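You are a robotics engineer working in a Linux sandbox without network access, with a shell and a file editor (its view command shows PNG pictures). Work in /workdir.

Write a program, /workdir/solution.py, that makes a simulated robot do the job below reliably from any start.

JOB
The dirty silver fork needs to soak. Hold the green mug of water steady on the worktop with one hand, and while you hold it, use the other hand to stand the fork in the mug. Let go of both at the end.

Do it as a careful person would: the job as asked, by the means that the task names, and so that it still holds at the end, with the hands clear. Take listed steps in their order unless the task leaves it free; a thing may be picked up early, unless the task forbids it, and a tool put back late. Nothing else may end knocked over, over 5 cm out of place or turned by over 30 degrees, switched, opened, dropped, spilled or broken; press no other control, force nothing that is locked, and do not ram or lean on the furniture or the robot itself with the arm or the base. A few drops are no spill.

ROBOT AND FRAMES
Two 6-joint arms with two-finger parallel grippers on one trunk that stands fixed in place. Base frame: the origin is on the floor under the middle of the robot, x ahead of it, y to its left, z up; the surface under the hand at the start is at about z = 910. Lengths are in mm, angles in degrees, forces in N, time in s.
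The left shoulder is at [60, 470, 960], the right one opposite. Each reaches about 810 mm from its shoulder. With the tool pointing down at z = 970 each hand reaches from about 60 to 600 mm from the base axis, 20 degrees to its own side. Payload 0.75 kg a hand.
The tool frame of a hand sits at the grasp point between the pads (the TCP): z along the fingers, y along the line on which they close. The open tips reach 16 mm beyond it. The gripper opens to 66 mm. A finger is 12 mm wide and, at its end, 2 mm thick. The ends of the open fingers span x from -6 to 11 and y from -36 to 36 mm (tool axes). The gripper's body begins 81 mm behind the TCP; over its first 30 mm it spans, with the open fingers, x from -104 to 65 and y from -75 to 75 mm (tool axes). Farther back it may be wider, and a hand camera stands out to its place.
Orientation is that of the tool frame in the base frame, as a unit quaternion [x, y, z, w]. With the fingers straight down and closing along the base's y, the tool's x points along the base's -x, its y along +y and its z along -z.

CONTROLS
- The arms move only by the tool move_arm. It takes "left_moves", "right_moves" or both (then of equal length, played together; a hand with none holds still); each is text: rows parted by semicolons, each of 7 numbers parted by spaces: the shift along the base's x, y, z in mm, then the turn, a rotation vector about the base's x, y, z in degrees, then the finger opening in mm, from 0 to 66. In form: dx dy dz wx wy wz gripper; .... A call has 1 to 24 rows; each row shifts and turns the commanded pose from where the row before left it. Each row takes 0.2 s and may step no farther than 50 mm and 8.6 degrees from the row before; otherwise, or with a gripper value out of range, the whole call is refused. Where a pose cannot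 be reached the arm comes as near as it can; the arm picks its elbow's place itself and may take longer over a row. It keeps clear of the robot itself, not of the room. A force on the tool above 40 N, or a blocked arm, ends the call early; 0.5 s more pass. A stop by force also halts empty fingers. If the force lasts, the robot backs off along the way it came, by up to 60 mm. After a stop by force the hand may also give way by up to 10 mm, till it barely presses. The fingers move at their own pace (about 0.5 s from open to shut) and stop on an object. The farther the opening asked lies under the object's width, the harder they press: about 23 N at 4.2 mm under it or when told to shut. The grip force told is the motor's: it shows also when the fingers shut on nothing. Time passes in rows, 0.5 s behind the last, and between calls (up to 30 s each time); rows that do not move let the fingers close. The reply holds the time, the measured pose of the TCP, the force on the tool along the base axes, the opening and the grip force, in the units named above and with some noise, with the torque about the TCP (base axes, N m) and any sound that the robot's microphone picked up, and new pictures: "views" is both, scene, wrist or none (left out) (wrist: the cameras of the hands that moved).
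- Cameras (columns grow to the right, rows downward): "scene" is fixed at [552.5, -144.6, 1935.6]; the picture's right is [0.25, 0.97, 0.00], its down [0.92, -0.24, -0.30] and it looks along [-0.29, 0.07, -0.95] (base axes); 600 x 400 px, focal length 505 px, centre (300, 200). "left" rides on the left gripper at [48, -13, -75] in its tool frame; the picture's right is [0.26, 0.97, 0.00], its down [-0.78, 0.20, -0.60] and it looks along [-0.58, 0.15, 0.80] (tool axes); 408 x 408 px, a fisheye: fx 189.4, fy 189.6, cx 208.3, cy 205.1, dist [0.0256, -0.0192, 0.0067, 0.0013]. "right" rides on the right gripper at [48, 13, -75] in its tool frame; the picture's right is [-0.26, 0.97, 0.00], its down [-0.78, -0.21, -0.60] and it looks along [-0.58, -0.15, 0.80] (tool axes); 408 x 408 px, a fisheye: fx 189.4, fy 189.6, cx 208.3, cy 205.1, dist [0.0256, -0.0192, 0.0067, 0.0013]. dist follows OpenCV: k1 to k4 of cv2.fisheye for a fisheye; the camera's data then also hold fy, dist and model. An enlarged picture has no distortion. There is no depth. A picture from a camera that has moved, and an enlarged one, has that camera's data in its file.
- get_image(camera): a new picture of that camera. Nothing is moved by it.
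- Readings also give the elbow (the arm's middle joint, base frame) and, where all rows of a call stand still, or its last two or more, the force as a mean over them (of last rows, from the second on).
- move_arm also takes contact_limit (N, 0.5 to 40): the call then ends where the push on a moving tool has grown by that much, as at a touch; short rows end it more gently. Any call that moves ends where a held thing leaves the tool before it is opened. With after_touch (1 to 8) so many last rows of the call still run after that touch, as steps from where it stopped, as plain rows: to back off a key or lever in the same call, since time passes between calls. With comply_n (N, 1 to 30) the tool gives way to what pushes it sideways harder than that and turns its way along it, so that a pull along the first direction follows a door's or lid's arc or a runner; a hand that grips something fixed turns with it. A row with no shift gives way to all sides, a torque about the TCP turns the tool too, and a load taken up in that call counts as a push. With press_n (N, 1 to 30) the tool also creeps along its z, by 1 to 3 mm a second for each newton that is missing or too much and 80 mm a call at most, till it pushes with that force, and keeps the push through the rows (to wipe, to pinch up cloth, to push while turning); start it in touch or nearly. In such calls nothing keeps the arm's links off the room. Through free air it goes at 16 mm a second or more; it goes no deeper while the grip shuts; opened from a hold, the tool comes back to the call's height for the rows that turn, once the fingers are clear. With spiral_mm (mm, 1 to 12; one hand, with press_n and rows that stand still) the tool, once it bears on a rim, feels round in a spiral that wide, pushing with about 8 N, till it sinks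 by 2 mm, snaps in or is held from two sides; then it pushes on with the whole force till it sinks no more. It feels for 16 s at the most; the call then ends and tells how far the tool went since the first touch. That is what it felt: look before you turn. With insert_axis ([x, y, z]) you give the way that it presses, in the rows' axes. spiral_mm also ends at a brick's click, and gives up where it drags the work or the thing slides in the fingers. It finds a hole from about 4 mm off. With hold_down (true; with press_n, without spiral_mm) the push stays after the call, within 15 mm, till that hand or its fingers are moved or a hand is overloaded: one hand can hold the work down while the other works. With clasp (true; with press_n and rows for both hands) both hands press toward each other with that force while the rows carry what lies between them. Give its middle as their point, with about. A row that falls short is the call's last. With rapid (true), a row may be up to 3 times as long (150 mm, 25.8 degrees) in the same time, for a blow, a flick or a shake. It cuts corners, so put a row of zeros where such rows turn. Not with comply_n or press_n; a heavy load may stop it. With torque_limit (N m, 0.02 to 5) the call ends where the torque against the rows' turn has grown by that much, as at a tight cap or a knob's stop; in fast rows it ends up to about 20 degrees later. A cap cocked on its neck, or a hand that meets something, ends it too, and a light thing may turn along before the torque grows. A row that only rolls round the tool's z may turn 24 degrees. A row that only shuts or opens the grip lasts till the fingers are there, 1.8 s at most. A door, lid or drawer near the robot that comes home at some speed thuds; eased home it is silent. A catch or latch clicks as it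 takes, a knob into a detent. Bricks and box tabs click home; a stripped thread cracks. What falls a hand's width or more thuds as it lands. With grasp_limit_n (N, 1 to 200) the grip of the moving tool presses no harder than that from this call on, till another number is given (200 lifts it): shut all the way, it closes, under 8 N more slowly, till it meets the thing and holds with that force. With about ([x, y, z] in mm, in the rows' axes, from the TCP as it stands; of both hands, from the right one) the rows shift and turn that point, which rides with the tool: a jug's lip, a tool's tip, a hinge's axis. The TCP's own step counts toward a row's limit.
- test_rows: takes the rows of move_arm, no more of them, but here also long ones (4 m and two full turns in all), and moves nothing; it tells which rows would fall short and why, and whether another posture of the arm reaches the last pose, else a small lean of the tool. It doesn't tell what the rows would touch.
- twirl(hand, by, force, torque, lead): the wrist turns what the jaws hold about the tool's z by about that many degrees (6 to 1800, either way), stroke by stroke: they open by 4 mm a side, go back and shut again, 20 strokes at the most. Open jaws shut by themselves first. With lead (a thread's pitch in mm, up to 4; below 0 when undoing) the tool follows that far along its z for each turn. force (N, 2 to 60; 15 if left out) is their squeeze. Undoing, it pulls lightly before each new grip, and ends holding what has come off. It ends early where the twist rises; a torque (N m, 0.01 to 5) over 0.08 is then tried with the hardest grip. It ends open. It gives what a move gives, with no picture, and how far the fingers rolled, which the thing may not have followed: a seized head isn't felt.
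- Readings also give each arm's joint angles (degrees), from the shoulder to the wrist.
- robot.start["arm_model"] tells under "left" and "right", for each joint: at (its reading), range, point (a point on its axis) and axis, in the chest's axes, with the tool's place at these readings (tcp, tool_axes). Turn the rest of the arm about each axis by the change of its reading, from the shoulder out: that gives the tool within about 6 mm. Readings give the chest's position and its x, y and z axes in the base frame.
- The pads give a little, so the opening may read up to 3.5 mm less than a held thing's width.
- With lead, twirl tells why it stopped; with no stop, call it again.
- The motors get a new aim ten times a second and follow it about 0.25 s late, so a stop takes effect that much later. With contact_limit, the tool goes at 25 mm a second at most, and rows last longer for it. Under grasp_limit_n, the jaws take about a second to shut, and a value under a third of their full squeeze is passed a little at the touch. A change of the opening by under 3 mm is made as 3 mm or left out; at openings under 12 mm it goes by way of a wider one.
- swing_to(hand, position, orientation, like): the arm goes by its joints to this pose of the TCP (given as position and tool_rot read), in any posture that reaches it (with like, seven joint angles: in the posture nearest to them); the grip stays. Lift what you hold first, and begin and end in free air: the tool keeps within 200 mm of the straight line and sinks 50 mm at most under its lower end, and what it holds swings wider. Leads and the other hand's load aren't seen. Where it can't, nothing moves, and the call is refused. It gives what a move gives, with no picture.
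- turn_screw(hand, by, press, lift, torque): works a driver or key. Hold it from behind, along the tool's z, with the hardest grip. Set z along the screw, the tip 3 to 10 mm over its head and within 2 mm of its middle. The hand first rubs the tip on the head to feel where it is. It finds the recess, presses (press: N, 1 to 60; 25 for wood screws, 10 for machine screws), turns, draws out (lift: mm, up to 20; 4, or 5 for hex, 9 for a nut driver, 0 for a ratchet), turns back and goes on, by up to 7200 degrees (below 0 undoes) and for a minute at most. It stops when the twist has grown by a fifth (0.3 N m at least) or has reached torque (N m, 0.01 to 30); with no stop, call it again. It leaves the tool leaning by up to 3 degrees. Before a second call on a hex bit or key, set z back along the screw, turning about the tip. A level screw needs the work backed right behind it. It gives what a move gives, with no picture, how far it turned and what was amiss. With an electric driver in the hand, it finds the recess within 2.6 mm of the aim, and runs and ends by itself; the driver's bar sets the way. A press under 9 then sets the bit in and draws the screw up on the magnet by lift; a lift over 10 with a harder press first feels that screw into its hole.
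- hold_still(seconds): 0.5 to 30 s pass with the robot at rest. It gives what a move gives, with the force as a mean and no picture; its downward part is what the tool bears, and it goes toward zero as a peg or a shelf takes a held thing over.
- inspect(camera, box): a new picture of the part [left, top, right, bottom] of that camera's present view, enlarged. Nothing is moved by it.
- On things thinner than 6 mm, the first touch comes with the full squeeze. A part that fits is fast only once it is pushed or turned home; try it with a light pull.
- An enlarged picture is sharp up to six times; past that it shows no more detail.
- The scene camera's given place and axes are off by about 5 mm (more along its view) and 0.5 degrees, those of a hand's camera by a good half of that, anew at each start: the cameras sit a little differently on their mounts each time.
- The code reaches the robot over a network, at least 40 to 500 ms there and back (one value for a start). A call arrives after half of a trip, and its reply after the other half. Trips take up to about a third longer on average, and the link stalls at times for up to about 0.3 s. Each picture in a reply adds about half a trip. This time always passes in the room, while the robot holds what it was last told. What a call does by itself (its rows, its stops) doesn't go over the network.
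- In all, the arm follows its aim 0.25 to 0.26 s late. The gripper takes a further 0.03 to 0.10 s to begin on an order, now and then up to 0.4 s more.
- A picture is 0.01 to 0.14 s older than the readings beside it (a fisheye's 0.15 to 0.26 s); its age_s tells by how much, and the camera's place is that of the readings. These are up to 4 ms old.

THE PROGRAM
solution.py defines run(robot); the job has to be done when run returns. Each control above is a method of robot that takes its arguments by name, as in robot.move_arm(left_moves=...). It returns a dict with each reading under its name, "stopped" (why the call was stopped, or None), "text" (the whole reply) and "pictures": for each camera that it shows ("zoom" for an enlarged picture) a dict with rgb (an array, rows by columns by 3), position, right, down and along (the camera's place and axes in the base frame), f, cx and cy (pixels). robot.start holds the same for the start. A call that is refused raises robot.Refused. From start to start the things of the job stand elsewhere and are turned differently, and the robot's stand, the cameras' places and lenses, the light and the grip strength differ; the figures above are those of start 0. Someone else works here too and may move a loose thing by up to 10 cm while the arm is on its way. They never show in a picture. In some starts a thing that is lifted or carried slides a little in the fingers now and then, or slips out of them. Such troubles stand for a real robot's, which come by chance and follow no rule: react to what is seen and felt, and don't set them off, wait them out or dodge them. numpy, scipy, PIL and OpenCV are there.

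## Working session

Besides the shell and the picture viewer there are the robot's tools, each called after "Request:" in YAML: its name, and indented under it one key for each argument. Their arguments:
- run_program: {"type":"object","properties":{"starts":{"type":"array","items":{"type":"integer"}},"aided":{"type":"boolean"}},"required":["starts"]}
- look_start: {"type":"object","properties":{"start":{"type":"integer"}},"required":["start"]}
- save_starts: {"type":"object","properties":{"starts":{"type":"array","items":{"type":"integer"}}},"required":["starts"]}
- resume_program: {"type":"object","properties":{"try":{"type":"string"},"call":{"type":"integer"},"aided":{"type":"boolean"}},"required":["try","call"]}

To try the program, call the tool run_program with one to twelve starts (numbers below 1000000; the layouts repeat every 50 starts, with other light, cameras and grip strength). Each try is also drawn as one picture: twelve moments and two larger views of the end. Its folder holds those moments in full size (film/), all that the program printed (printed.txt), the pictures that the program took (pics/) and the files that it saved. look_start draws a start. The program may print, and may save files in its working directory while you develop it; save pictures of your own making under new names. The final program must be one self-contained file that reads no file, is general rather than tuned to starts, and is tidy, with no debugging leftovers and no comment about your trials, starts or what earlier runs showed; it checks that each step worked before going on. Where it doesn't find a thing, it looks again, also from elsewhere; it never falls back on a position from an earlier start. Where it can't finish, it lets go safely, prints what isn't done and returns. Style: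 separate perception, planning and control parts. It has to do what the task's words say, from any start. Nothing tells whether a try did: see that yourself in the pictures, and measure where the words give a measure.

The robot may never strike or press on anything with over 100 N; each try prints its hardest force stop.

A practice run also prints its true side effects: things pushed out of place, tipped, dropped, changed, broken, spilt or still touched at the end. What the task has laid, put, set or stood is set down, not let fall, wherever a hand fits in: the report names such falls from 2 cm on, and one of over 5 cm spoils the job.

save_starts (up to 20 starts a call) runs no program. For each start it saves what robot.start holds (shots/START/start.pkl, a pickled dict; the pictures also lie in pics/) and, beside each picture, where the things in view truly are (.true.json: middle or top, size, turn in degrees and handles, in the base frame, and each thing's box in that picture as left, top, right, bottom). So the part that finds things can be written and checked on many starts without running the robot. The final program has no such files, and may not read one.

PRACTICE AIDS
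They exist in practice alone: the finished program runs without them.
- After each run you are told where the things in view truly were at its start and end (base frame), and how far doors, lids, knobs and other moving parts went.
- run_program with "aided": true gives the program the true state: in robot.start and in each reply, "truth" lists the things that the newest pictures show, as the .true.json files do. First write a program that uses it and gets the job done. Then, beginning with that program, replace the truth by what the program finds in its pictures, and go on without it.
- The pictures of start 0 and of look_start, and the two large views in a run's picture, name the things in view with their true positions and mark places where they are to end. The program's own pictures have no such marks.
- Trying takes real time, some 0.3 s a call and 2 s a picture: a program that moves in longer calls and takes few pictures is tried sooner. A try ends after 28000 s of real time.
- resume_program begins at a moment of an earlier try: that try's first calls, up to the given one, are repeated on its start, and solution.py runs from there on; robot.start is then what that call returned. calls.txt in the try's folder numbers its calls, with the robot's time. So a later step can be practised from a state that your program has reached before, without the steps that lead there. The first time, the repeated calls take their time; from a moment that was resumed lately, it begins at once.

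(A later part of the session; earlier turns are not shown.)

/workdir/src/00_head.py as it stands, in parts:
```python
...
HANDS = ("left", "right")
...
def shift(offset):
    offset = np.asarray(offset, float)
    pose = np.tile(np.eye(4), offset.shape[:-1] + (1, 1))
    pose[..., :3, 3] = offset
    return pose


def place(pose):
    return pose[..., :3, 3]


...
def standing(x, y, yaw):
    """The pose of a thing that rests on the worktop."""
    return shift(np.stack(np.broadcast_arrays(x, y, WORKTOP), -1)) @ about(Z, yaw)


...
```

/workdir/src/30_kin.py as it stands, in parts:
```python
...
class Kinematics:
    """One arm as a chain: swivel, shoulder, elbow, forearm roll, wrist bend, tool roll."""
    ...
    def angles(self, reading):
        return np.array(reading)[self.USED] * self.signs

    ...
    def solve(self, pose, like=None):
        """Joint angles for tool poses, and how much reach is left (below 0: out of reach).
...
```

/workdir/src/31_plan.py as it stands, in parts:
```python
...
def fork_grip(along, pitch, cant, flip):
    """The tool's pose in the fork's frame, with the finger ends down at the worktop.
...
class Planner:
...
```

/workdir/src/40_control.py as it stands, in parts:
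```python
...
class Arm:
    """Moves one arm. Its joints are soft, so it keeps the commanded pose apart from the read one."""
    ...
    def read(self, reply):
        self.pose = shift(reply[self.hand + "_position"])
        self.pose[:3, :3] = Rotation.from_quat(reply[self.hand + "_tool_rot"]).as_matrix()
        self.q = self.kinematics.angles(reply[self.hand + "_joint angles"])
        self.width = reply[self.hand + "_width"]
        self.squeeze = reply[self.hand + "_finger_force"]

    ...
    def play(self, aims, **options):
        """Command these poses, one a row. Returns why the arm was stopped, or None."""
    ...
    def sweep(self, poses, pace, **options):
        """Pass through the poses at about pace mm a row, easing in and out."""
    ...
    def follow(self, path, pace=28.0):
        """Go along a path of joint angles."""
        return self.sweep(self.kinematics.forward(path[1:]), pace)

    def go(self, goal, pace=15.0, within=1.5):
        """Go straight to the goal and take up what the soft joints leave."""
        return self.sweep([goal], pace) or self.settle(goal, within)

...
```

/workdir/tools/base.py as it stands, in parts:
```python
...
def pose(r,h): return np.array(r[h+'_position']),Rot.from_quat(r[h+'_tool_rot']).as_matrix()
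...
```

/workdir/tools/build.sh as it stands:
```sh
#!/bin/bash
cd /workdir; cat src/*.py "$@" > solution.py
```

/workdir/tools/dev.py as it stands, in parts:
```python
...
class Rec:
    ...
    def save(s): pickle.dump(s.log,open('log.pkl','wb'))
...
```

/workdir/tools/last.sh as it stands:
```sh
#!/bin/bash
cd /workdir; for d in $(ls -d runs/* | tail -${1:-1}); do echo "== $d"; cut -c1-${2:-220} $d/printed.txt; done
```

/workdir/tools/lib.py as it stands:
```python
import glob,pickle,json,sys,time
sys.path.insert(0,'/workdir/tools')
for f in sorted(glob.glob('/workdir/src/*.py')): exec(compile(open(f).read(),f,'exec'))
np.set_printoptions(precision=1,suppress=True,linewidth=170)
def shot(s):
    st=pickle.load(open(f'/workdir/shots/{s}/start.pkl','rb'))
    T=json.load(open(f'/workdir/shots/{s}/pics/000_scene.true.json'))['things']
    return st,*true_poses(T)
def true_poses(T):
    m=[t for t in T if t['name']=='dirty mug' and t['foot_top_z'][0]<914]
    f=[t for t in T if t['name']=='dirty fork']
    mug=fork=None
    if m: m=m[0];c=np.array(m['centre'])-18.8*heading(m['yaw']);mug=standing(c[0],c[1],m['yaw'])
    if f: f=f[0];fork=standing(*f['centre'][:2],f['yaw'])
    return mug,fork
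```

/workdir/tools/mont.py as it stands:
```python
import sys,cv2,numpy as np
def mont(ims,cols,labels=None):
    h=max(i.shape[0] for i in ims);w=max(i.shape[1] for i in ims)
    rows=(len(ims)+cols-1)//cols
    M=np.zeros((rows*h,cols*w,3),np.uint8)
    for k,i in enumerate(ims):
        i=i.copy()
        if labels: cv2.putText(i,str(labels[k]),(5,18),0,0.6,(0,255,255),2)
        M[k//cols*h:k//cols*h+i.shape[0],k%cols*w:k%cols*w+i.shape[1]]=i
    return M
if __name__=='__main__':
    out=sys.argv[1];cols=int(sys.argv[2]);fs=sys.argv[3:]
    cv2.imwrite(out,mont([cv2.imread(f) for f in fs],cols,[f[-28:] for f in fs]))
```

```bash
cd /workdir; cat >> tools/lib.py <<'E'
from mont import mont
def load(run):
    if isinstance(run,int): run=glob.glob(f'/workdir/runs/{run:03d}_*')[0]
    L=pickle.load(open(run+'/log.pkl','rb'))
    for d in L:
        for p in d['pictures'].values(): p['rgb']=cv2.imdecode(p.pop('png'),1)
    return L
def pics(L,tag): return [(d,p) for d in L if d['tag']==tag for c,p in d['pictures'].items() if c=='zoom']
def bgr(p): return p['rgb'][:,:,::-1].copy()
E
cat > /tmp/a.py <<'E'
import sys;sys.path.insert(0,'/workdir/tools')
from lib import *
L=load(6);K={h:Kinematics(h,L[0]) for h in HANDS}
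n=0
for i,d in enumerate(L):
    if d['call']=='move_arm' and i+1<len(L) and 'aims' in L[i+1] and 'right_moves' in d['kw']:
        q=K['right'].angles(d['right_joint angles']);qa=K['right'].solve(L[i+1]['aims']['right'],like=q)[0]
        n+=1
        if n<42: print(i,d['tag'],d['kw']['right_moves'].count(';')+1,q,'err',q-qa,'dp',d['right_position']-place(L[i+1]['aims']['right']),d['right_force'],(d['stopped'] or '')[25:200])
ims=[(d['tag'],bgr(p)) for t in ('pre_fork','near_fork','lifted','pre_mug','pre_both','near_mug','hover_holder') for d,p in pics(L,t)[-1:]]
cv2.imwrite('view/a.png',mont([i for _,i in ims],4,[t for t,_ in ims]))
E
python3 /tmp/a.py
```

```text
3  17 [ -1.1 -20.5  92.8   0.9 108.5  -0.9] err [-1.1  1.4 -1.8  0.9  1.2 -0.9] dp [ 3.7 -1.8  3.6] [11.5, 1.2, 11.1] 
4  1 [ -0.9 -21.6  94.2   0.7 107.6  -0.8] err [-1.9  1.4 -1.9  1.4  1.3 -1.7] dp [ 3.7 -2.8  4. ] [12.8, -1.4, 10.8] 
8  24 [ 34.3 -16.2 109.   -6.6  72.4 -88.3] err [-0.8 -0.2 -1.7  1.   2.9 -0.7] dp [-2.5 -3.5  8.6] [2.3, 0.7, 7.0] 
9  19 [  62.6  -12.4  121.9  -14.4   43.9 -152.6] err [ 0.3 -0.6 -1.3 -0.4  3.2  0.7] dp [-0.8 -3.3  8.4] [0.8, 0.6, 7.9] 
10  1 [  62.8  -11.9  123.1  -14.6   41.1 -152.6] err [ 0.8 -0.7 -1.3 -1.   3.3  1.5] dp [-1.8 -2.4  8.6] [-0.4, 1.2, 7.5] 
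13  24 [ 27.5 -15.7 106.6  -5.4  79.6 -70.4] err [-0.8  1.7 -0.8  1.2  2.2 -1.6] dp [-1.3 -1.  -5.6] [-0.2, 1.2, -8.0] 
14  19 [ -1.2 -20.7  93.9   0.9 108.2  -1.3] err [-1.2  1.2 -0.7  0.9  0.9 -1.3] dp [ 2.2 -1.9 -1.4] [1.2, 1.3, -9.1] 
15  1 [ -1.  -21.6  93.9   0.7 108.   -0.7] err [-2.1  1.2 -1.2  1.5  1.3 -1.9] dp [ 1.8 -3.2  1.2] [5.5, -1.3, 1.2] 
19  14 [ 47.2 -21.7 130.5   1.2  41.   -0.6] err [-0.9 -1.7 -0.2  2.1  1.7 -2.3] dp [-2.4 -3.9  9. ] [0.2, -0.3, 8.1] 
20  1 [ 47.8 -20.2 130.8  -0.2  39.5   0.6] err [-1.2 -1.7 -0.1  2.7  1.6 -3.2] dp [-2.6 -4.3  8.3] [1.5, -1.5, 7.7] 
23  3 [ 47.3 -11.7 130.9   1.3  31.1  -0.8] err [-0.7 -1.9  0.7  2.3  1.5 -2.6] dp [-5.2 -5.7  5.3] [-6.1, -5.9, 1.3] 
24  1 [ 47.6 -10.  130.4   0.2  30.2   0.2] err [-0.9 -1.9  0.9  3.2  1.7 -3.6] dp [-5.4 -7.   4.3] [-8.0, -10.9, -0.9] 
25  1 [ 47.8  -9.7 130.3  -0.6  29.6   1. ] err [-1.  -1.8  0.9  3.4  1.5 -4.1] dp [-5.  -7.3  3.7] [-7.5, -9.6, 0.2] 
28 touch 16 [ 47.8  -9.1 130.2  -0.6  29.    1.1] err [ 0.  -0.  -0.  -0.1  0.1  0.2] dp [0. 0. 0.] [-4.1, -4.3, -3.4] and): the force on the tool changed by as much as was asked; the commanded pose now lies on the row's line, as far along as the tool got
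29 close 4 [ 47.8  -9.1 130.1  -0.5  29.    1. ] err [-0.  -0.  -0.   0.1  0.1 -0.2] dp [0. 0. 0.] [-5.2, -4.4, -2.2] 
30 lift 2 [ 47.8  -9.7 129.3  -0.5  31.7   1.1] err [-0.2  1.2  0.4  0.5 -0.3 -0.6] dp [-0.5 -1.6 -9.4] [1.2, 0.5, -11.4] 
31 lift 1 [ 48.3 -10.7 128.9  -1.6  32.3   2.3] err [ 0.   1.2  0.3 -0.1  0.1 -0.1] dp [-1.3 -1.3 -9.6] [0.8, -0.6, -10.3] 
34  16 [  1.  -20.5  93.9  -0.2 107.4   0.8] err [ 1.   1.4 -0.7 -0.2  0.1  0.8] dp [ 5.4  3.6 -2.5] [1.4, 0.7, -8.8] 
35  1 [  0.3 -21.7  93.9  -0.2 107.5   0.2] err [ 1.2  1.3 -1.1 -0.4  0.2  1. ] dp [5.9 3.8 0.6] [7.5, 1.3, 2.3] 
36  1 [ -0.2 -21.8  94.1   0.1 107.5  -0.2] err [ 1.1  1.3 -1.5 -0.3  0.4  0.8] dp [5.9 3.  2.4] [11.9, 1.6, 10.0] 
40  14 [ 47.9 -20.4 129.9  -0.9  39.6   1.7] err [-0.2 -0.4 -0.8  0.   0.3  0. ] dp [3.3 1.4 7.5] [0.3, 0.0, 6.7] 
41  1 [ 48.4 -20.2 130.9  -1.2  39.    1.9] err [ 0.1 -0.5 -0.5 -0.4 -0.1  0.4] dp [2.1 1.8 7. ] [0.6, 0.0, 6.6] 
44  6 [ 48.2 -10.5 130.6  -0.9  30.    1.8] err [ 0.2 -0.7  0.4  0.1  0.4  0. ] dp [-2.8 -1.7  1.6] [-8.1, -9.7, -1.3] 
45  1 [ 48.1  -9.8 130.2  -1.8  29.7   2.3] err [ 0.1 -0.7  0.4 -0.5  0.3  0.4] dp [-1.9 -1.9  1.1] [-6.8, -10.2, -0.6] 
48 touch 16 [ 48.1  -9.2 130.1  -1.8  28.7   2.3] err [ 0.  -0.   0.1  0.   0.  -0.1] dp [0. 0. 0.] [0.7, 0.3, -1.7] and): the force on the tool changed by as much as was asked; the commanded pose now lies on the row's line, as far along as the tool got
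49 close 4 [ 48.   -9.2 130.   -1.   29.2   1.8] err [ 0.  -0.   0.  -0.2  0.   0.2] dp [0. 0. 0.] [-5.8, -5.6, -2.9] 
50 lift 2 [ 48.   -9.7 129.2  -1.5  31.8   2. ] err [-0.   1.2  0.3 -0.5 -0.2  0.3] dp [ 0.1 -1.7 -9.2] [1.9, 0.5, -10.0] 
51 lift 1 [ 48.1 -10.5 128.9  -1.3  32.2   2.1] err [ 0.   1.4  0.2 -0.7  0.1  0.6] dp [ -0.1  -2.2 -10.7] [1.7, 1.2, -9.1] 
54  16 [  1.1 -20.6  94.3  -0.5 107.3   0.6] err [ 1.1  1.3 -0.3 -0.5  0.   0.6] dp [ 5.1  2.9 -3.7] [1.7, 1.0, -9.5] 
55  1 [ -0.2 -21.4  94.2   0.  107.5   0. ] err [ 0.8  1.5 -0.6 -0.4  0.1  0.5] dp [ 6.   1.8 -3.1] [2.0, 1.5, -8.9] 
59  14 [ 48.3 -20.4 129.5  -1.6  40.2   2.5] err [ 0.2 -0.4 -1.2 -0.7  0.9  0.8] dp [2.9 1.5 8.5] [1.6, 0.0, 7.2] 
60  1 [ 48.4 -20.3 131.1  -1.5  38.8   2.2] err [ 0.2 -0.6 -0.6 -1.   0.2  1. ] dp [2.1 1.  7.5] [1.6, 1.2, 6.9] 
63  6 [ 48.1 -10.3 130.4  -1.1  30.2   1.7] err [ 0.1 -0.5  0.2 -0.1  0.6 -0.1] dp [-1.9 -1.8  0.6] [-9.9, -9.1, 0.1] 
64  1 [ 48.2  -9.7 130.1  -2.3  29.7   3.2] err [ 0.2 -0.3  0.1 -1.2  0.6  1.2] dp [-0.8 -1.9  0.6] [-6.8, -10.5, -0.4] 
67 touch 16 [ 48.2  -9.2 130.   -2.2  29.3   3.1] err [-0.1 -0.  -0.1  0.1  0.2 -0.3] dp [0. 0. 0.] [-2.7, -1.8, -0.7] and): the force on the tool changed by as much as was asked; the commanded pose now lies on the row's line, as far along as the tool got
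68 close 4 [ 48.2  -9.2 130.   -2.2  29.2   3.1] err [-0. -0.  0.  0. -0. -0.] dp [0. 0. 0.] [-2.5, -2.3, -2.2] 
69 lift 2 [ 48.2  -9.7 129.2  -1.4  31.7   2. ] err [ 0.2  1.2  0.3 -0.4 -0.3  0.3] dp [-0.6 -0.5 -9. ] [-0.4, 1.0, -10.6] 
70 lift 1 [ 48.1 -10.7 128.9  -0.6  32.2   1.5] err [ 0.3  1.2  0.2 -0.2 -0.   0.3] dp [-1.8 -0.  -9.1] [-0.6, 2.0, -11.1] 
73  16 [  0.7 -20.2  93.5   0.1 107.4   0.5] err [ 0.7  1.7 -1.1  0.1  0.1  0.5] dp [ 7.3  3.3 -1.5] [0.5, 0.7, -9.5] 
74  1 [ -0.1 -21.7  93.5   0.1 107.7   0.3] err [ 0.5  1.6 -1.9  0.2  0.4  0.7] dp [7.5 2.7 3. ] [10.9, 1.7, 10.1] 
75  1 [ -0.1 -22.   94.5   0.1 107.4   0. ] err [ 0.4  1.4 -1.8  0.3  0.5  0.7] dp [6.6 2.5 3.6] [11.7, -0.1, 10.8] 
```

View /workdir/view/a.png

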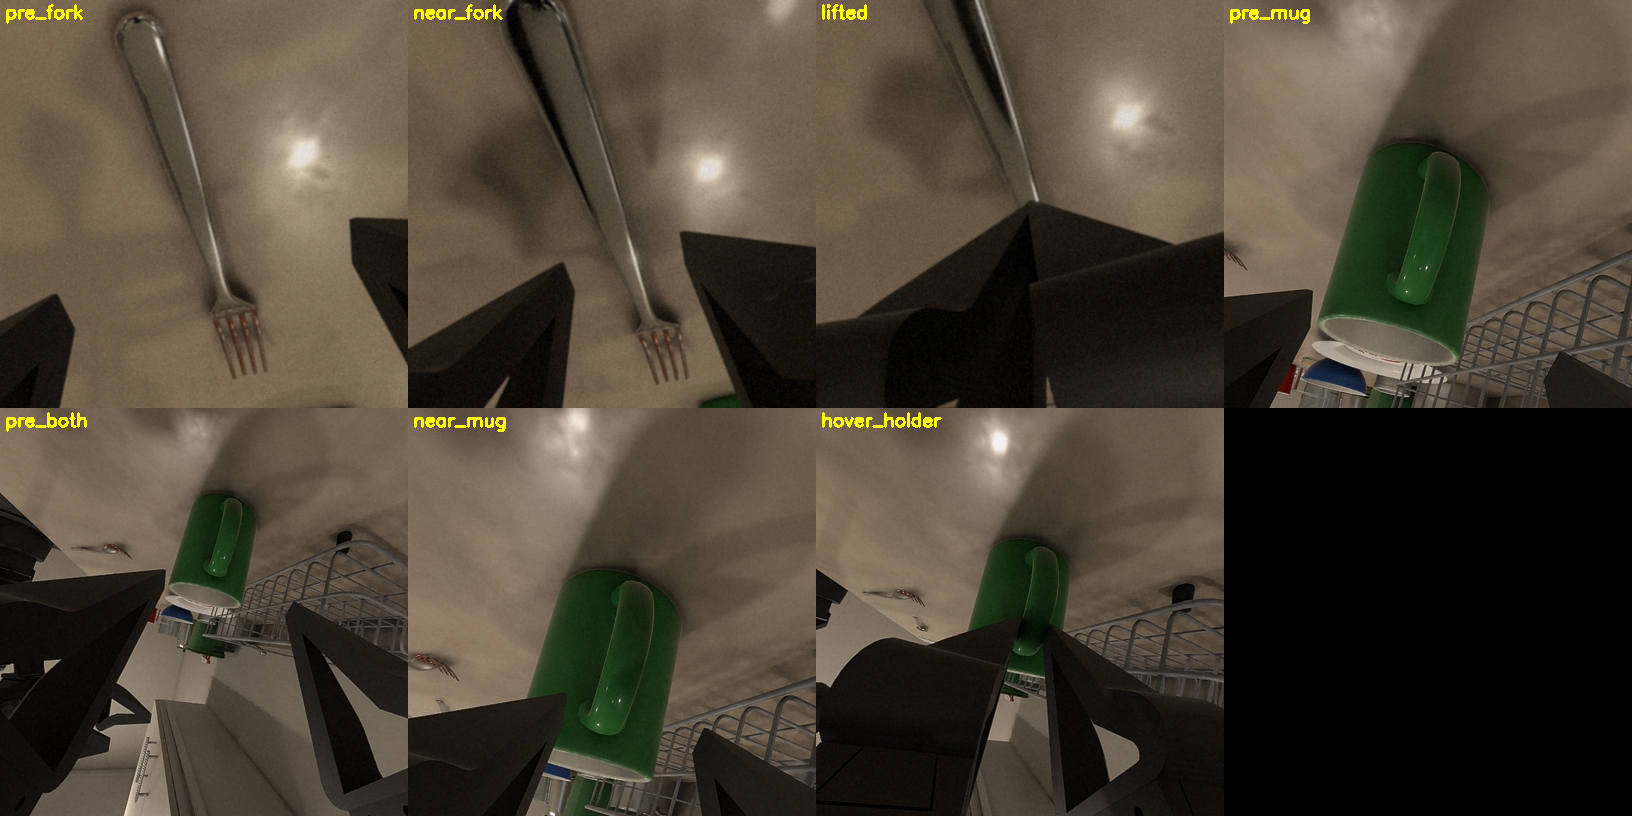

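```bash
cd /workdir
cat > /tmp/exp.py <<'E'
def run(robot):
    R=Rec(robot);P=Planner(R.start);A={h:Arm(R,P.arms[h]) for h in HANDS};R.arms=A;a=A['right']
    def pr(t): 
        d=R.log[-1];print(t,'z',round(a.pose[2,3]-z0,1),'aim',round(a.aim[2,3]-z0,1),'xy',place(a.pose)[:2]-place(tool)[:2],d['right_force'],d.get('right_mean force'),round(a.width,1),d['clock'],[(k,v) for k,v in d.items() if 'press' in k or 'crept' in k or 'creep' in k])
    for xy,az,el in (((330,-280),40,60),((480,-120),40,70)):
        tool=standing(*xy,az)@fork_grip(0,el,0.,0);z0=tool[2,3]
        a.opening=30
        a.follow(np.linspace(a.q,P.arms['right'].solve(shift(80*Z)@tool)[0],20))
        a.go(shift(12*Z)@tool);pr('above')
        for i in range(11):
            a.play([shift(-3*Z)@a.aim]);pr('step')
        a.go(shift(40*Z)@tool);a.go(shift(12*Z)@tool);pr('above')
        for i in range(2):
            r=R.move_arm(right_moves=';'.join(['0 0 0 0 0 0 30']*8),press_n=3,insert_axis=[0,0,-1]);a.read(r);pr('press')
        print([l for l in r['text'].split('\n') if not l.startswith(('left_','right_','chest'))])
        r=R.move_arm(right_moves=';'.join(['0 0 0 0 0 0 0']*4),press_n=3,insert_axis=[0,0,-1]);a.read(r);pr('close')
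        a.read(R.hold_still(seconds=1));pr('still')
        a.aim=a.pose.copy();a.sweep([shift(60*Z)@a.aim],15);pr('up')
    R.save()
E
tools/build.sh tools/dev.py /tmp/exp.py
```

```text
(no output)
```

Request:
run_program:
  starts: [3]
  aided: true

```text
start 3: the program ran to its end; ended at 73 s after 56 calls; force stops 1, the hardest at 45 N; side effects: none; picture: runs/007_start3/film.png
truly, at the start (base frame, mm): dirty mug middle [514.0, 119.0, 957.0], turned 100.0 degrees; dirty fork middle [317.0, -101.0, 921.0], turned 44.0 degrees; mug coffee top [517.0, 101.0, 917.0], turned 100.0 degrees; sink stopper middle [285.0, 621.0, 918.0], turned -105.0 degrees; dirty spoon middle [350.0, -436.0, 919.0], turned -90.0 degrees
truly, at the end (base frame, mm): dirty mug middle [514.0, 119.0, 957.0], turned 100.0 degrees; dirty fork middle [317.0, -101.0, 921.0], turned 44.0 degrees; mug coffee top [517.0, 101.0, 917.0], turned 100.0 degrees; sink stopper middle [285.0, 621.0, 918.0], turned -105.0 degrees; dirty dinner plate middle [625.0, -355.0, 922.0], turned -90.0 degrees; dish rack middle [770.0, -10.0, 973.0], turned -90.0 degrees; dishwasher program dial middle [240.0, 179.0, 777.0], turned to 0.0 degrees (shut 0.0, open 240.0)
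truly, parts that move: top drawer slides from 0 (shut) to 475 (open) mm: 0 at the start, 0 to 0 on the way, 0 at the end; second drawer slides from 0 (shut) to 475 (open) mm: 0 at the start, 0 to 0 on the way, 0 at the end; dishwasher program dial turns from 0 (shut) to 240 (open) degrees: 0 at the start, 0 to 0 on the way, 0 at the end
aim -13.4 xy [0.8 0.7] [-4.3, -5.5, 20.2] None 30.1 12.0 []
step z 0.1 aim -16.4 xy [1.  0.8] [-7.1, -9.0, 27.5] None 30.1 13.0 []
step z 0.3 aim 0.3 xy [1.3 1.1] [-3.3, -1.9, -3.0] None 30.1 14.2 []
step z 0.7 aim -2.7 xy [2.3 1.8] [-1.7, -0.2, 6.1] None 30.1 15.1 []
step z 0.3 aim -5.7 xy [3.3 2.5] [-0.4, 0.3, 10.8] None 30.1 16.1 []
step z 0.2 aim -8.7 xy [3.6 2.8] [-3.3, -2.9, 19.8] None 29.8 17.0 []
step z 0.1 aim -11.7 xy [3.8 2.9] [-6.9, -6.7, 27.4] None 30.1 17.9 []
above z 10.8 aim 7.6 xy [-0.1  0.9] [-0.8, -0.5, 2.1] None 30.1 25.1 []
press z 2.8 aim 7.6 xy [-0.2 -0. ] [0.5, 0.7, 8.5] [0.66, 1.18, 7.25] 30.1 27.6 []
press z 0.1 aim 7.6 xy [-0. -0.] [0.4, 0.0, 2.9] [-0.27, -0.51, 8.53] 30.1 29.9 []
['clock: 29.9', "right joints allow a turn about the tool's z of: [180.0, -160.0]", 'stops so far: 1, the hardest at 45 N']
close z 0.0 aim 7.6 xy [ 0.1 -0.1] [-2.0, -1.7, 18.2] [-0.36, -0.46, 9.92] 0.0 31.6 []
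still z 0.0 aim 7.6 xy [ 0.1 -0.1] [-3.7, -2.3, 17.9] [-3.46, -2.61, 17.7] 0.0 33.3 []
up z 43.2 aim 60.0 xy [-2.6 -2.1] [0.6, 0.9, -11.7] None 30.1 35.5 []
above z 8.4 aim 35.0 xy [-0.1  0.1] [-0.6, 0.1, -5.0] None 30.1 45.2 []
step z 9.1 aim 32.0 xy [0.9 0.9] [4.3, 4.0, -0.9] None 30.1 46.1 []
step z 9.8 aim 29.0 xy [2.2 1.8] [8.9, 8.1, 2.2] None 30.1 47.1 []
step z 8.4 aim 26.0 xy [2.3 1.7] [10.7, 10.8, 3.7] None 30.1 48.0 []
step z 6.8 aim 23.0 xy [2.8 1.7] [10.7, 8.6, 3.9] None 30.1 48.9 []
step z 5.5 aim 20.0 xy [2.9 1.5] [8.7, 7.8, 4.0] None 30.1 49.9 []
step z 2.8 aim 17.0 xy [2.  1.2] [8.0, 6.6, 4.2] None 30.1 50.8 []
step z 2.7 aim 14.0 xy [2.9 1.5] [7.1, 5.9, 5.0] None 30.1 51.7 []
step z 1.7 aim 11.0 xy [3.  1.9] [6.1, 4.0, 6.2] None 30.1 52.7 []
step z 0.6 aim 8.0 xy [3.3 1.9] [7.1, 5.6, 9.9] None 30.1 53.6 []
step z 0.6 aim 5.0 xy [3.5 2. ] [3.8, 2.6, 12.1] None 29.8 54.5 []
step z 0.5 aim 2.0 xy [3.4 1.9] [6.4, 5.5, 16.6] None 29.8 55.5 []
above z 5.9 aim 37.7 xy [ 0.8 -2.8] [-0.5, -1.4, -8.0] None 30.1 62.6 []
press z 0.6 aim 37.7 xy [ 2.8 -0.6] [10.4, 7.5, 7.0] [9.01, 7.21, 1.35] 30.1 64.9 []
press z 0.6 aim 37.7 xy [ 2.9 -0.5] [7.8, 6.9, 8.8] [9.11, 7.63, 9.54] 29.8 67.2 []
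['clock: 67.2', "right joints allow a turn about the tool's z of: [170.0, -170.0]", 'stops so far: 1, the hardest at 45 N']
close z 0.5 aim 37.7 xy [2.4 0.8] [10.6, 8.0, 11.1] [10.19, 8.38, 9.36] 0.0 69.0 []
still z 0.6 aim 37.7 xy [2.4 0.7] [9.1, 6.9, 10.2] [9.09, 7.84, 9.59] 0.0 70.7 []
up z 36.9 aim 60.6 xy [ 2.3 -1.9] [-0.4, -0.6, -9.5] None 30.1 72.8 []
```

```bash
cd /workdir; tools/last.sh 1 400 | head -24
```

```text
== runs/007_start3
above z 11.8 aim 1.6 xy [ 0.5 -0.2] [2.6, -1.5, 8.7] None 30.1 7.1 []
step z 7.9 aim -1.4 xy [0.2 0.3] [1.9, -1.2, 7.8] None 30.1 8.1 []
step z 4.5 aim -4.4 xy [-0.3  0.2] [0.5, 0.6, 8.3] None 30.1 9.0 []
step z 0.7 aim -7.4 xy [ 0.1 -0. ] [0.2, -1.7, 6.5] None 30.1 10.2 []
step z 0.3 aim -10.4 xy [0.3 0.2] [0.3, -3.2, 12.2] None 30.1 11.1 []
step z 0.2 aim -13.4 xy [0.8 0.7] [-4.3, -5.5, 20.2] None 30.1 12.0 []
step z 0.1 aim -16.4 xy [1.  0.8] [-7.1, -9.0, 27.5] None 30.1 13.0 []
step z 0.3 aim 0.3 xy [1.3 1.1] [-3.3, -1.9, -3.0] None 30.1 14.2 []
step z 0.7 aim -2.7 xy [2.3 1.8] [-1.7, -0.2, 6.1] None 30.1 15.1 []
step z 0.3 aim -5.7 xy [3.3 2.5] [-0.4, 0.3, 10.8] None 30.1 16.1 []
step z 0.2 aim -8.7 xy [3.6 2.8] [-3.3, -2.9, 19.8] None 29.8 17.0 []
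step z 0.1 aim -11.7 xy [3.8 2.9] [-6.9, -6.7, 27.4] None 30.1 17.9 []
above z 10.8 aim 7.6 xy [-0.1  0.9] [-0.8, -0.5, 2.1] None 30.1 25.1 []
press z 2.8 aim 7.6 xy [-0.2 -0. ] [0.5, 0.7, 8.5] [0.66, 1.18, 7.25] 30.1 27.6 []
press z 0.1 aim 7.6 xy [-0. -0.] [0.4, 0.0, 2.9] [-0.27, -0.51, 8.53] 30.1 29.9 []
['clock: 29.9', "right joints allow a turn about the tool's z of: [180.0, -160.0]", 'stops so far: 1, the hardest at 45 N']
close z 0.0 aim 7.6 xy [ 0.1 -0.1] [-2.0, -1.7, 18.2] [-0.36, -0.46, 9.92] 0.0 31.6 []
still z 0.0 aim 7.6 xy [ 0.1 -0.1] [-3.7, -2.3, 17.9] [-3.46, -2.61, 17.7] 0.0 33.3 []
up z 43.2 aim 60.0 xy [-2.6 -2.1] [0.6, 0.9, -11.7] None 30.1 35.5 []
above z 8.4 aim 35.0 xy [-0.1  0.1] [-0.6, 0.1, -5.0] None 30.1 45.2 []
step z 9.1 aim 32.0 xy [0.9 0.9] [4.3, 4.0, -0.9] None 30.1 46.1 []
step z 9.8 aim 29.0 xy [2.2 1.8] [8.9, 8.1, 2.2] None 30.1 47.1 []
step z 8.4 aim 26.0 xy [2.3 1.7] [10.7, 10.8, 3.7] None 30.1 48.0 []
```

```bash
cd /workdir && ls -R src tools | head -40 && cat src/00_head.py
```

```text
src:
00_head.py
30_kin.py
31_plan.py
40_control.py

tools:
aided1.py
base.py
build.sh
dev.py
last.sh
lib.py
mont.py
rect.py
tab.py
"""Stand the dirty fork in the green mug while the other hand holds the mug steady.

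Parts: shapes and geometry, perception (pictures to poses), planning (poses to grips and
paths), control (the arms), and the job, which checks each step before it takes the next.
Lengths are in mm, angles in degrees, forces in N; poses are 4 x 4 matrices in the base frame.
"""
import itertools
from dataclasses import dataclass

import cv2
import numpy as np
from scipy import ndimage
from scipy.optimize import least_squares
from scipy.spatial.transform import Rotation

HANDS = ("left", "right")
WORKTOP = 910.0
X, Y, Z = np.eye(3)


# ======================================================================================
# Geometry
# ======================================================================================

def unit(v):
    v = np.asarray(v, float)
    return v / np.maximum(np.linalg.norm(v, axis=-1, keepdims=True), 1e-9)


def wrap(angle):
    return (angle + 180.0) % 360.0 - 180.0


def heading(angle):
    """The level unit vector that points this way."""
    a = np.radians(angle)
    return np.stack([np.cos(a), np.sin(a), np.zeros_like(a)], -1)


def bearing(v):
    return np.degrees(np.arctan2(v[..., 1], v[..., 0]))


def turn(rotvec):
    """The pose that turns by this rotation vector."""
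    rotvec = np.asarray(rotvec, float)
    pose = np.tile(np.eye(4), rotvec.shape[:-1] + (1, 1))
    matrices = Rotation.from_rotvec(rotvec.reshape(-1, 3), degrees=True).as_matrix()
    pose[..., :3, :3] = matrices.reshape(rotvec.shape[:-1] + (3, 3))
    return pose


def about(axis, angle):
    return turn(np.asarray(angle, float)[..., None] * axis)


def shift(offset):
    offset = np.asarray(offset, float)
    pose = np.tile(np.eye(4), offset.shape[:-1] + (1, 1))
    pose[..., :3, 3] = offset
    return pose


def place(pose):
    return pose[..., :3, 3]


def carry(pose, points):
    """Points given in a pose's frame, in the frame that the pose is given in."""
    return np.asarray(points, float) @ np.swapaxes(pose[..., :3, :3], -1, -2) + place(pose)[..., None, :]


def spot(pose, point):
    return carry(pose, [point])[..., 0, :]


def inverse(pose):
    return np.linalg.inv(pose)


def gap(start, goal):
    """The shift and the rotation vector, in base axes, that lead from one pose to another."""
    rotvec = Rotation.from_matrix(goal[:3, :3] @ start[:3, :3].T).as_rotvec(degrees=True)
    return np.concatenate([place(goal) - place(start), rotvec])


def nudge(pose, step):
    """The pose after a step such as gap() gives."""
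    moved = turn(step[3:]) @ pose
    moved[:3, 3] = place(pose) + step[:3]
    return moved


def standing(x, y, yaw):
    """The pose of a thing that rests on the worktop."""
    return shift(np.stack(np.broadcast_arrays(x, y, WORKTOP), -1)) @ about(Z, yaw)


def yaw_of(pose):
    return bearing(pose[..., :3, 0])


def grid(*values):
    """Every combination of the values, one array for each kind."""
    return np.array(list(itertools.product(*values)), float).T


# ======================================================================================
# Shapes
# ======================================================================================

# The mug's frame: origin under its middle, x toward the handle, z up.
MUG_RADIUS, MUG_FOOT_RADIUS, MUG_BORE = 39.3, 37.8, 35.3
MUG_HEIGHT, MUG_FLOOR = 95.0, 6.0
HANDLE_WIDTH, HANDLE_THICKNESS = 14.0, 7.5
HANDLE_LINE = np.array([(r, 0.0, z) for r, z in [
    (42, 78.5), (47, 81), (54, 82), (60, 80), (65.5, 76), (70, 70), (72.5, 63), (73, 56),
    (72, 48.5), (69, 40), (64.5, 32.5), (58.5, 26), (51, 21), (43, 18)]])

# The fork's frame as it lies face up: origin under its middle, x toward the tines, z up.
# Its profile: x, the height of the blade and half its width.
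FORK_PROFILE = np.array([
    (-97.5, 1.5, 1.5), (-95, 1.5, 4.3), (-90, 1.5, 5.6), (-80, 1.8, 5.4), (-60, 3.4, 4.9),
    (-45, 5.3, 4.5), (-27, 7.5, 3.9), (-5, 10.5, 2.9), (5, 11.8, 2.5), (15, 12.4, 2.9),
    (20, 12.2, 4.0), (25, 11.3, 6.1), (30, 10.0, 8.3), (35, 8.2, 10.3), (40, 6.2, 11.6),
    (47, 3.7, 12.3), (55, 1.8, 12.2), (62, 1.3, 12.1), (68, 2.2, 12.0), (75, 5.2, 11.8),
    (85, 11.8, 11.5), (97.5, 20.8, 11.0)])
FORK_END, FORK_TINES_ROOT = 97.5, 51.0
FORK_TIP = np.array([FORK_END, 0.0, 20.8])
FORK_RISE = 5.7  # by how much the line from the handle's end to the tips rises


def fork_height(x):
    return np.interp(x, FORK_PROFILE[:, 0], FORK_PROFILE[:, 1])


def fork_half_width(x):
    return np.interp(x, FORK_PROFILE[:, 0], FORK_PROFILE[:, 2])


def fork_points(x, y=0.0):
    x, y = np.broadcast_arrays(np.asarray(x, float), y)
    return np.stack([x, y, fork_height(x)], -1)


def fork_balls():
    """Balls (x, y, z, radius) that cover the fork."""
    x = np.linspace(-92, 88, 11)
    return np.column_stack([fork_points(x), np.maximum(fork_half_width(x), 5.0)])


# The tool's frame is the robot's: z along the fingers, y along the line on which they close.
OPEN = 66.0
TIP_REACH, TIP_HALF_WIDTH = 16.0, 6.0
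FINGER_SECTIONS = [  # z, half the distance of the two balls, their radius
    (11, 4.0, 3.0), (2, 6.0, 4.5), (-8, 7.0, 6.3), (-20, 8.5, 8.5), (-36, 11.0, 11.5),
    (-54, 15.0, 13.0), (-72, 9.0, 13.0)]
FINGER_BALLS = 4 * len(FINGER_SECTIONS)


def hand_balls(hand, opening):
    """Balls (x, y, z, radius) that cover a gripper: first the fingers, from the tips on."""
    fingers = [(sx * x, sy * (opening / 2 + 0.85 * r), z, r)
               for z, x, r in FINGER_SECTIONS for sx in (-1, 1) for sy in (-1, 1)]
    rail = [(x, y, -96, 21) for x in (-10, 10) for y in (-58, -29, 0, 29, 58)]
    cameras = [(-88, 0, -116, 32), (-50, 0, -118, 22), (53, 13 if hand == "right" else -13, -78, 15)]
    wrist = [(0, 0, -135, 38), (0, 0, -170, 38), (0, 0, -200, 40)]
    return np.array(fingers + rail + cameras + wrist, float)


def carry_balls(pose, balls):
    centres = carry(pose, balls[:, :3])
    return np.concatenate([centres, np.broadcast_to(balls[:, 3:], centres.shape[:-1] + (1,))], -1)
```

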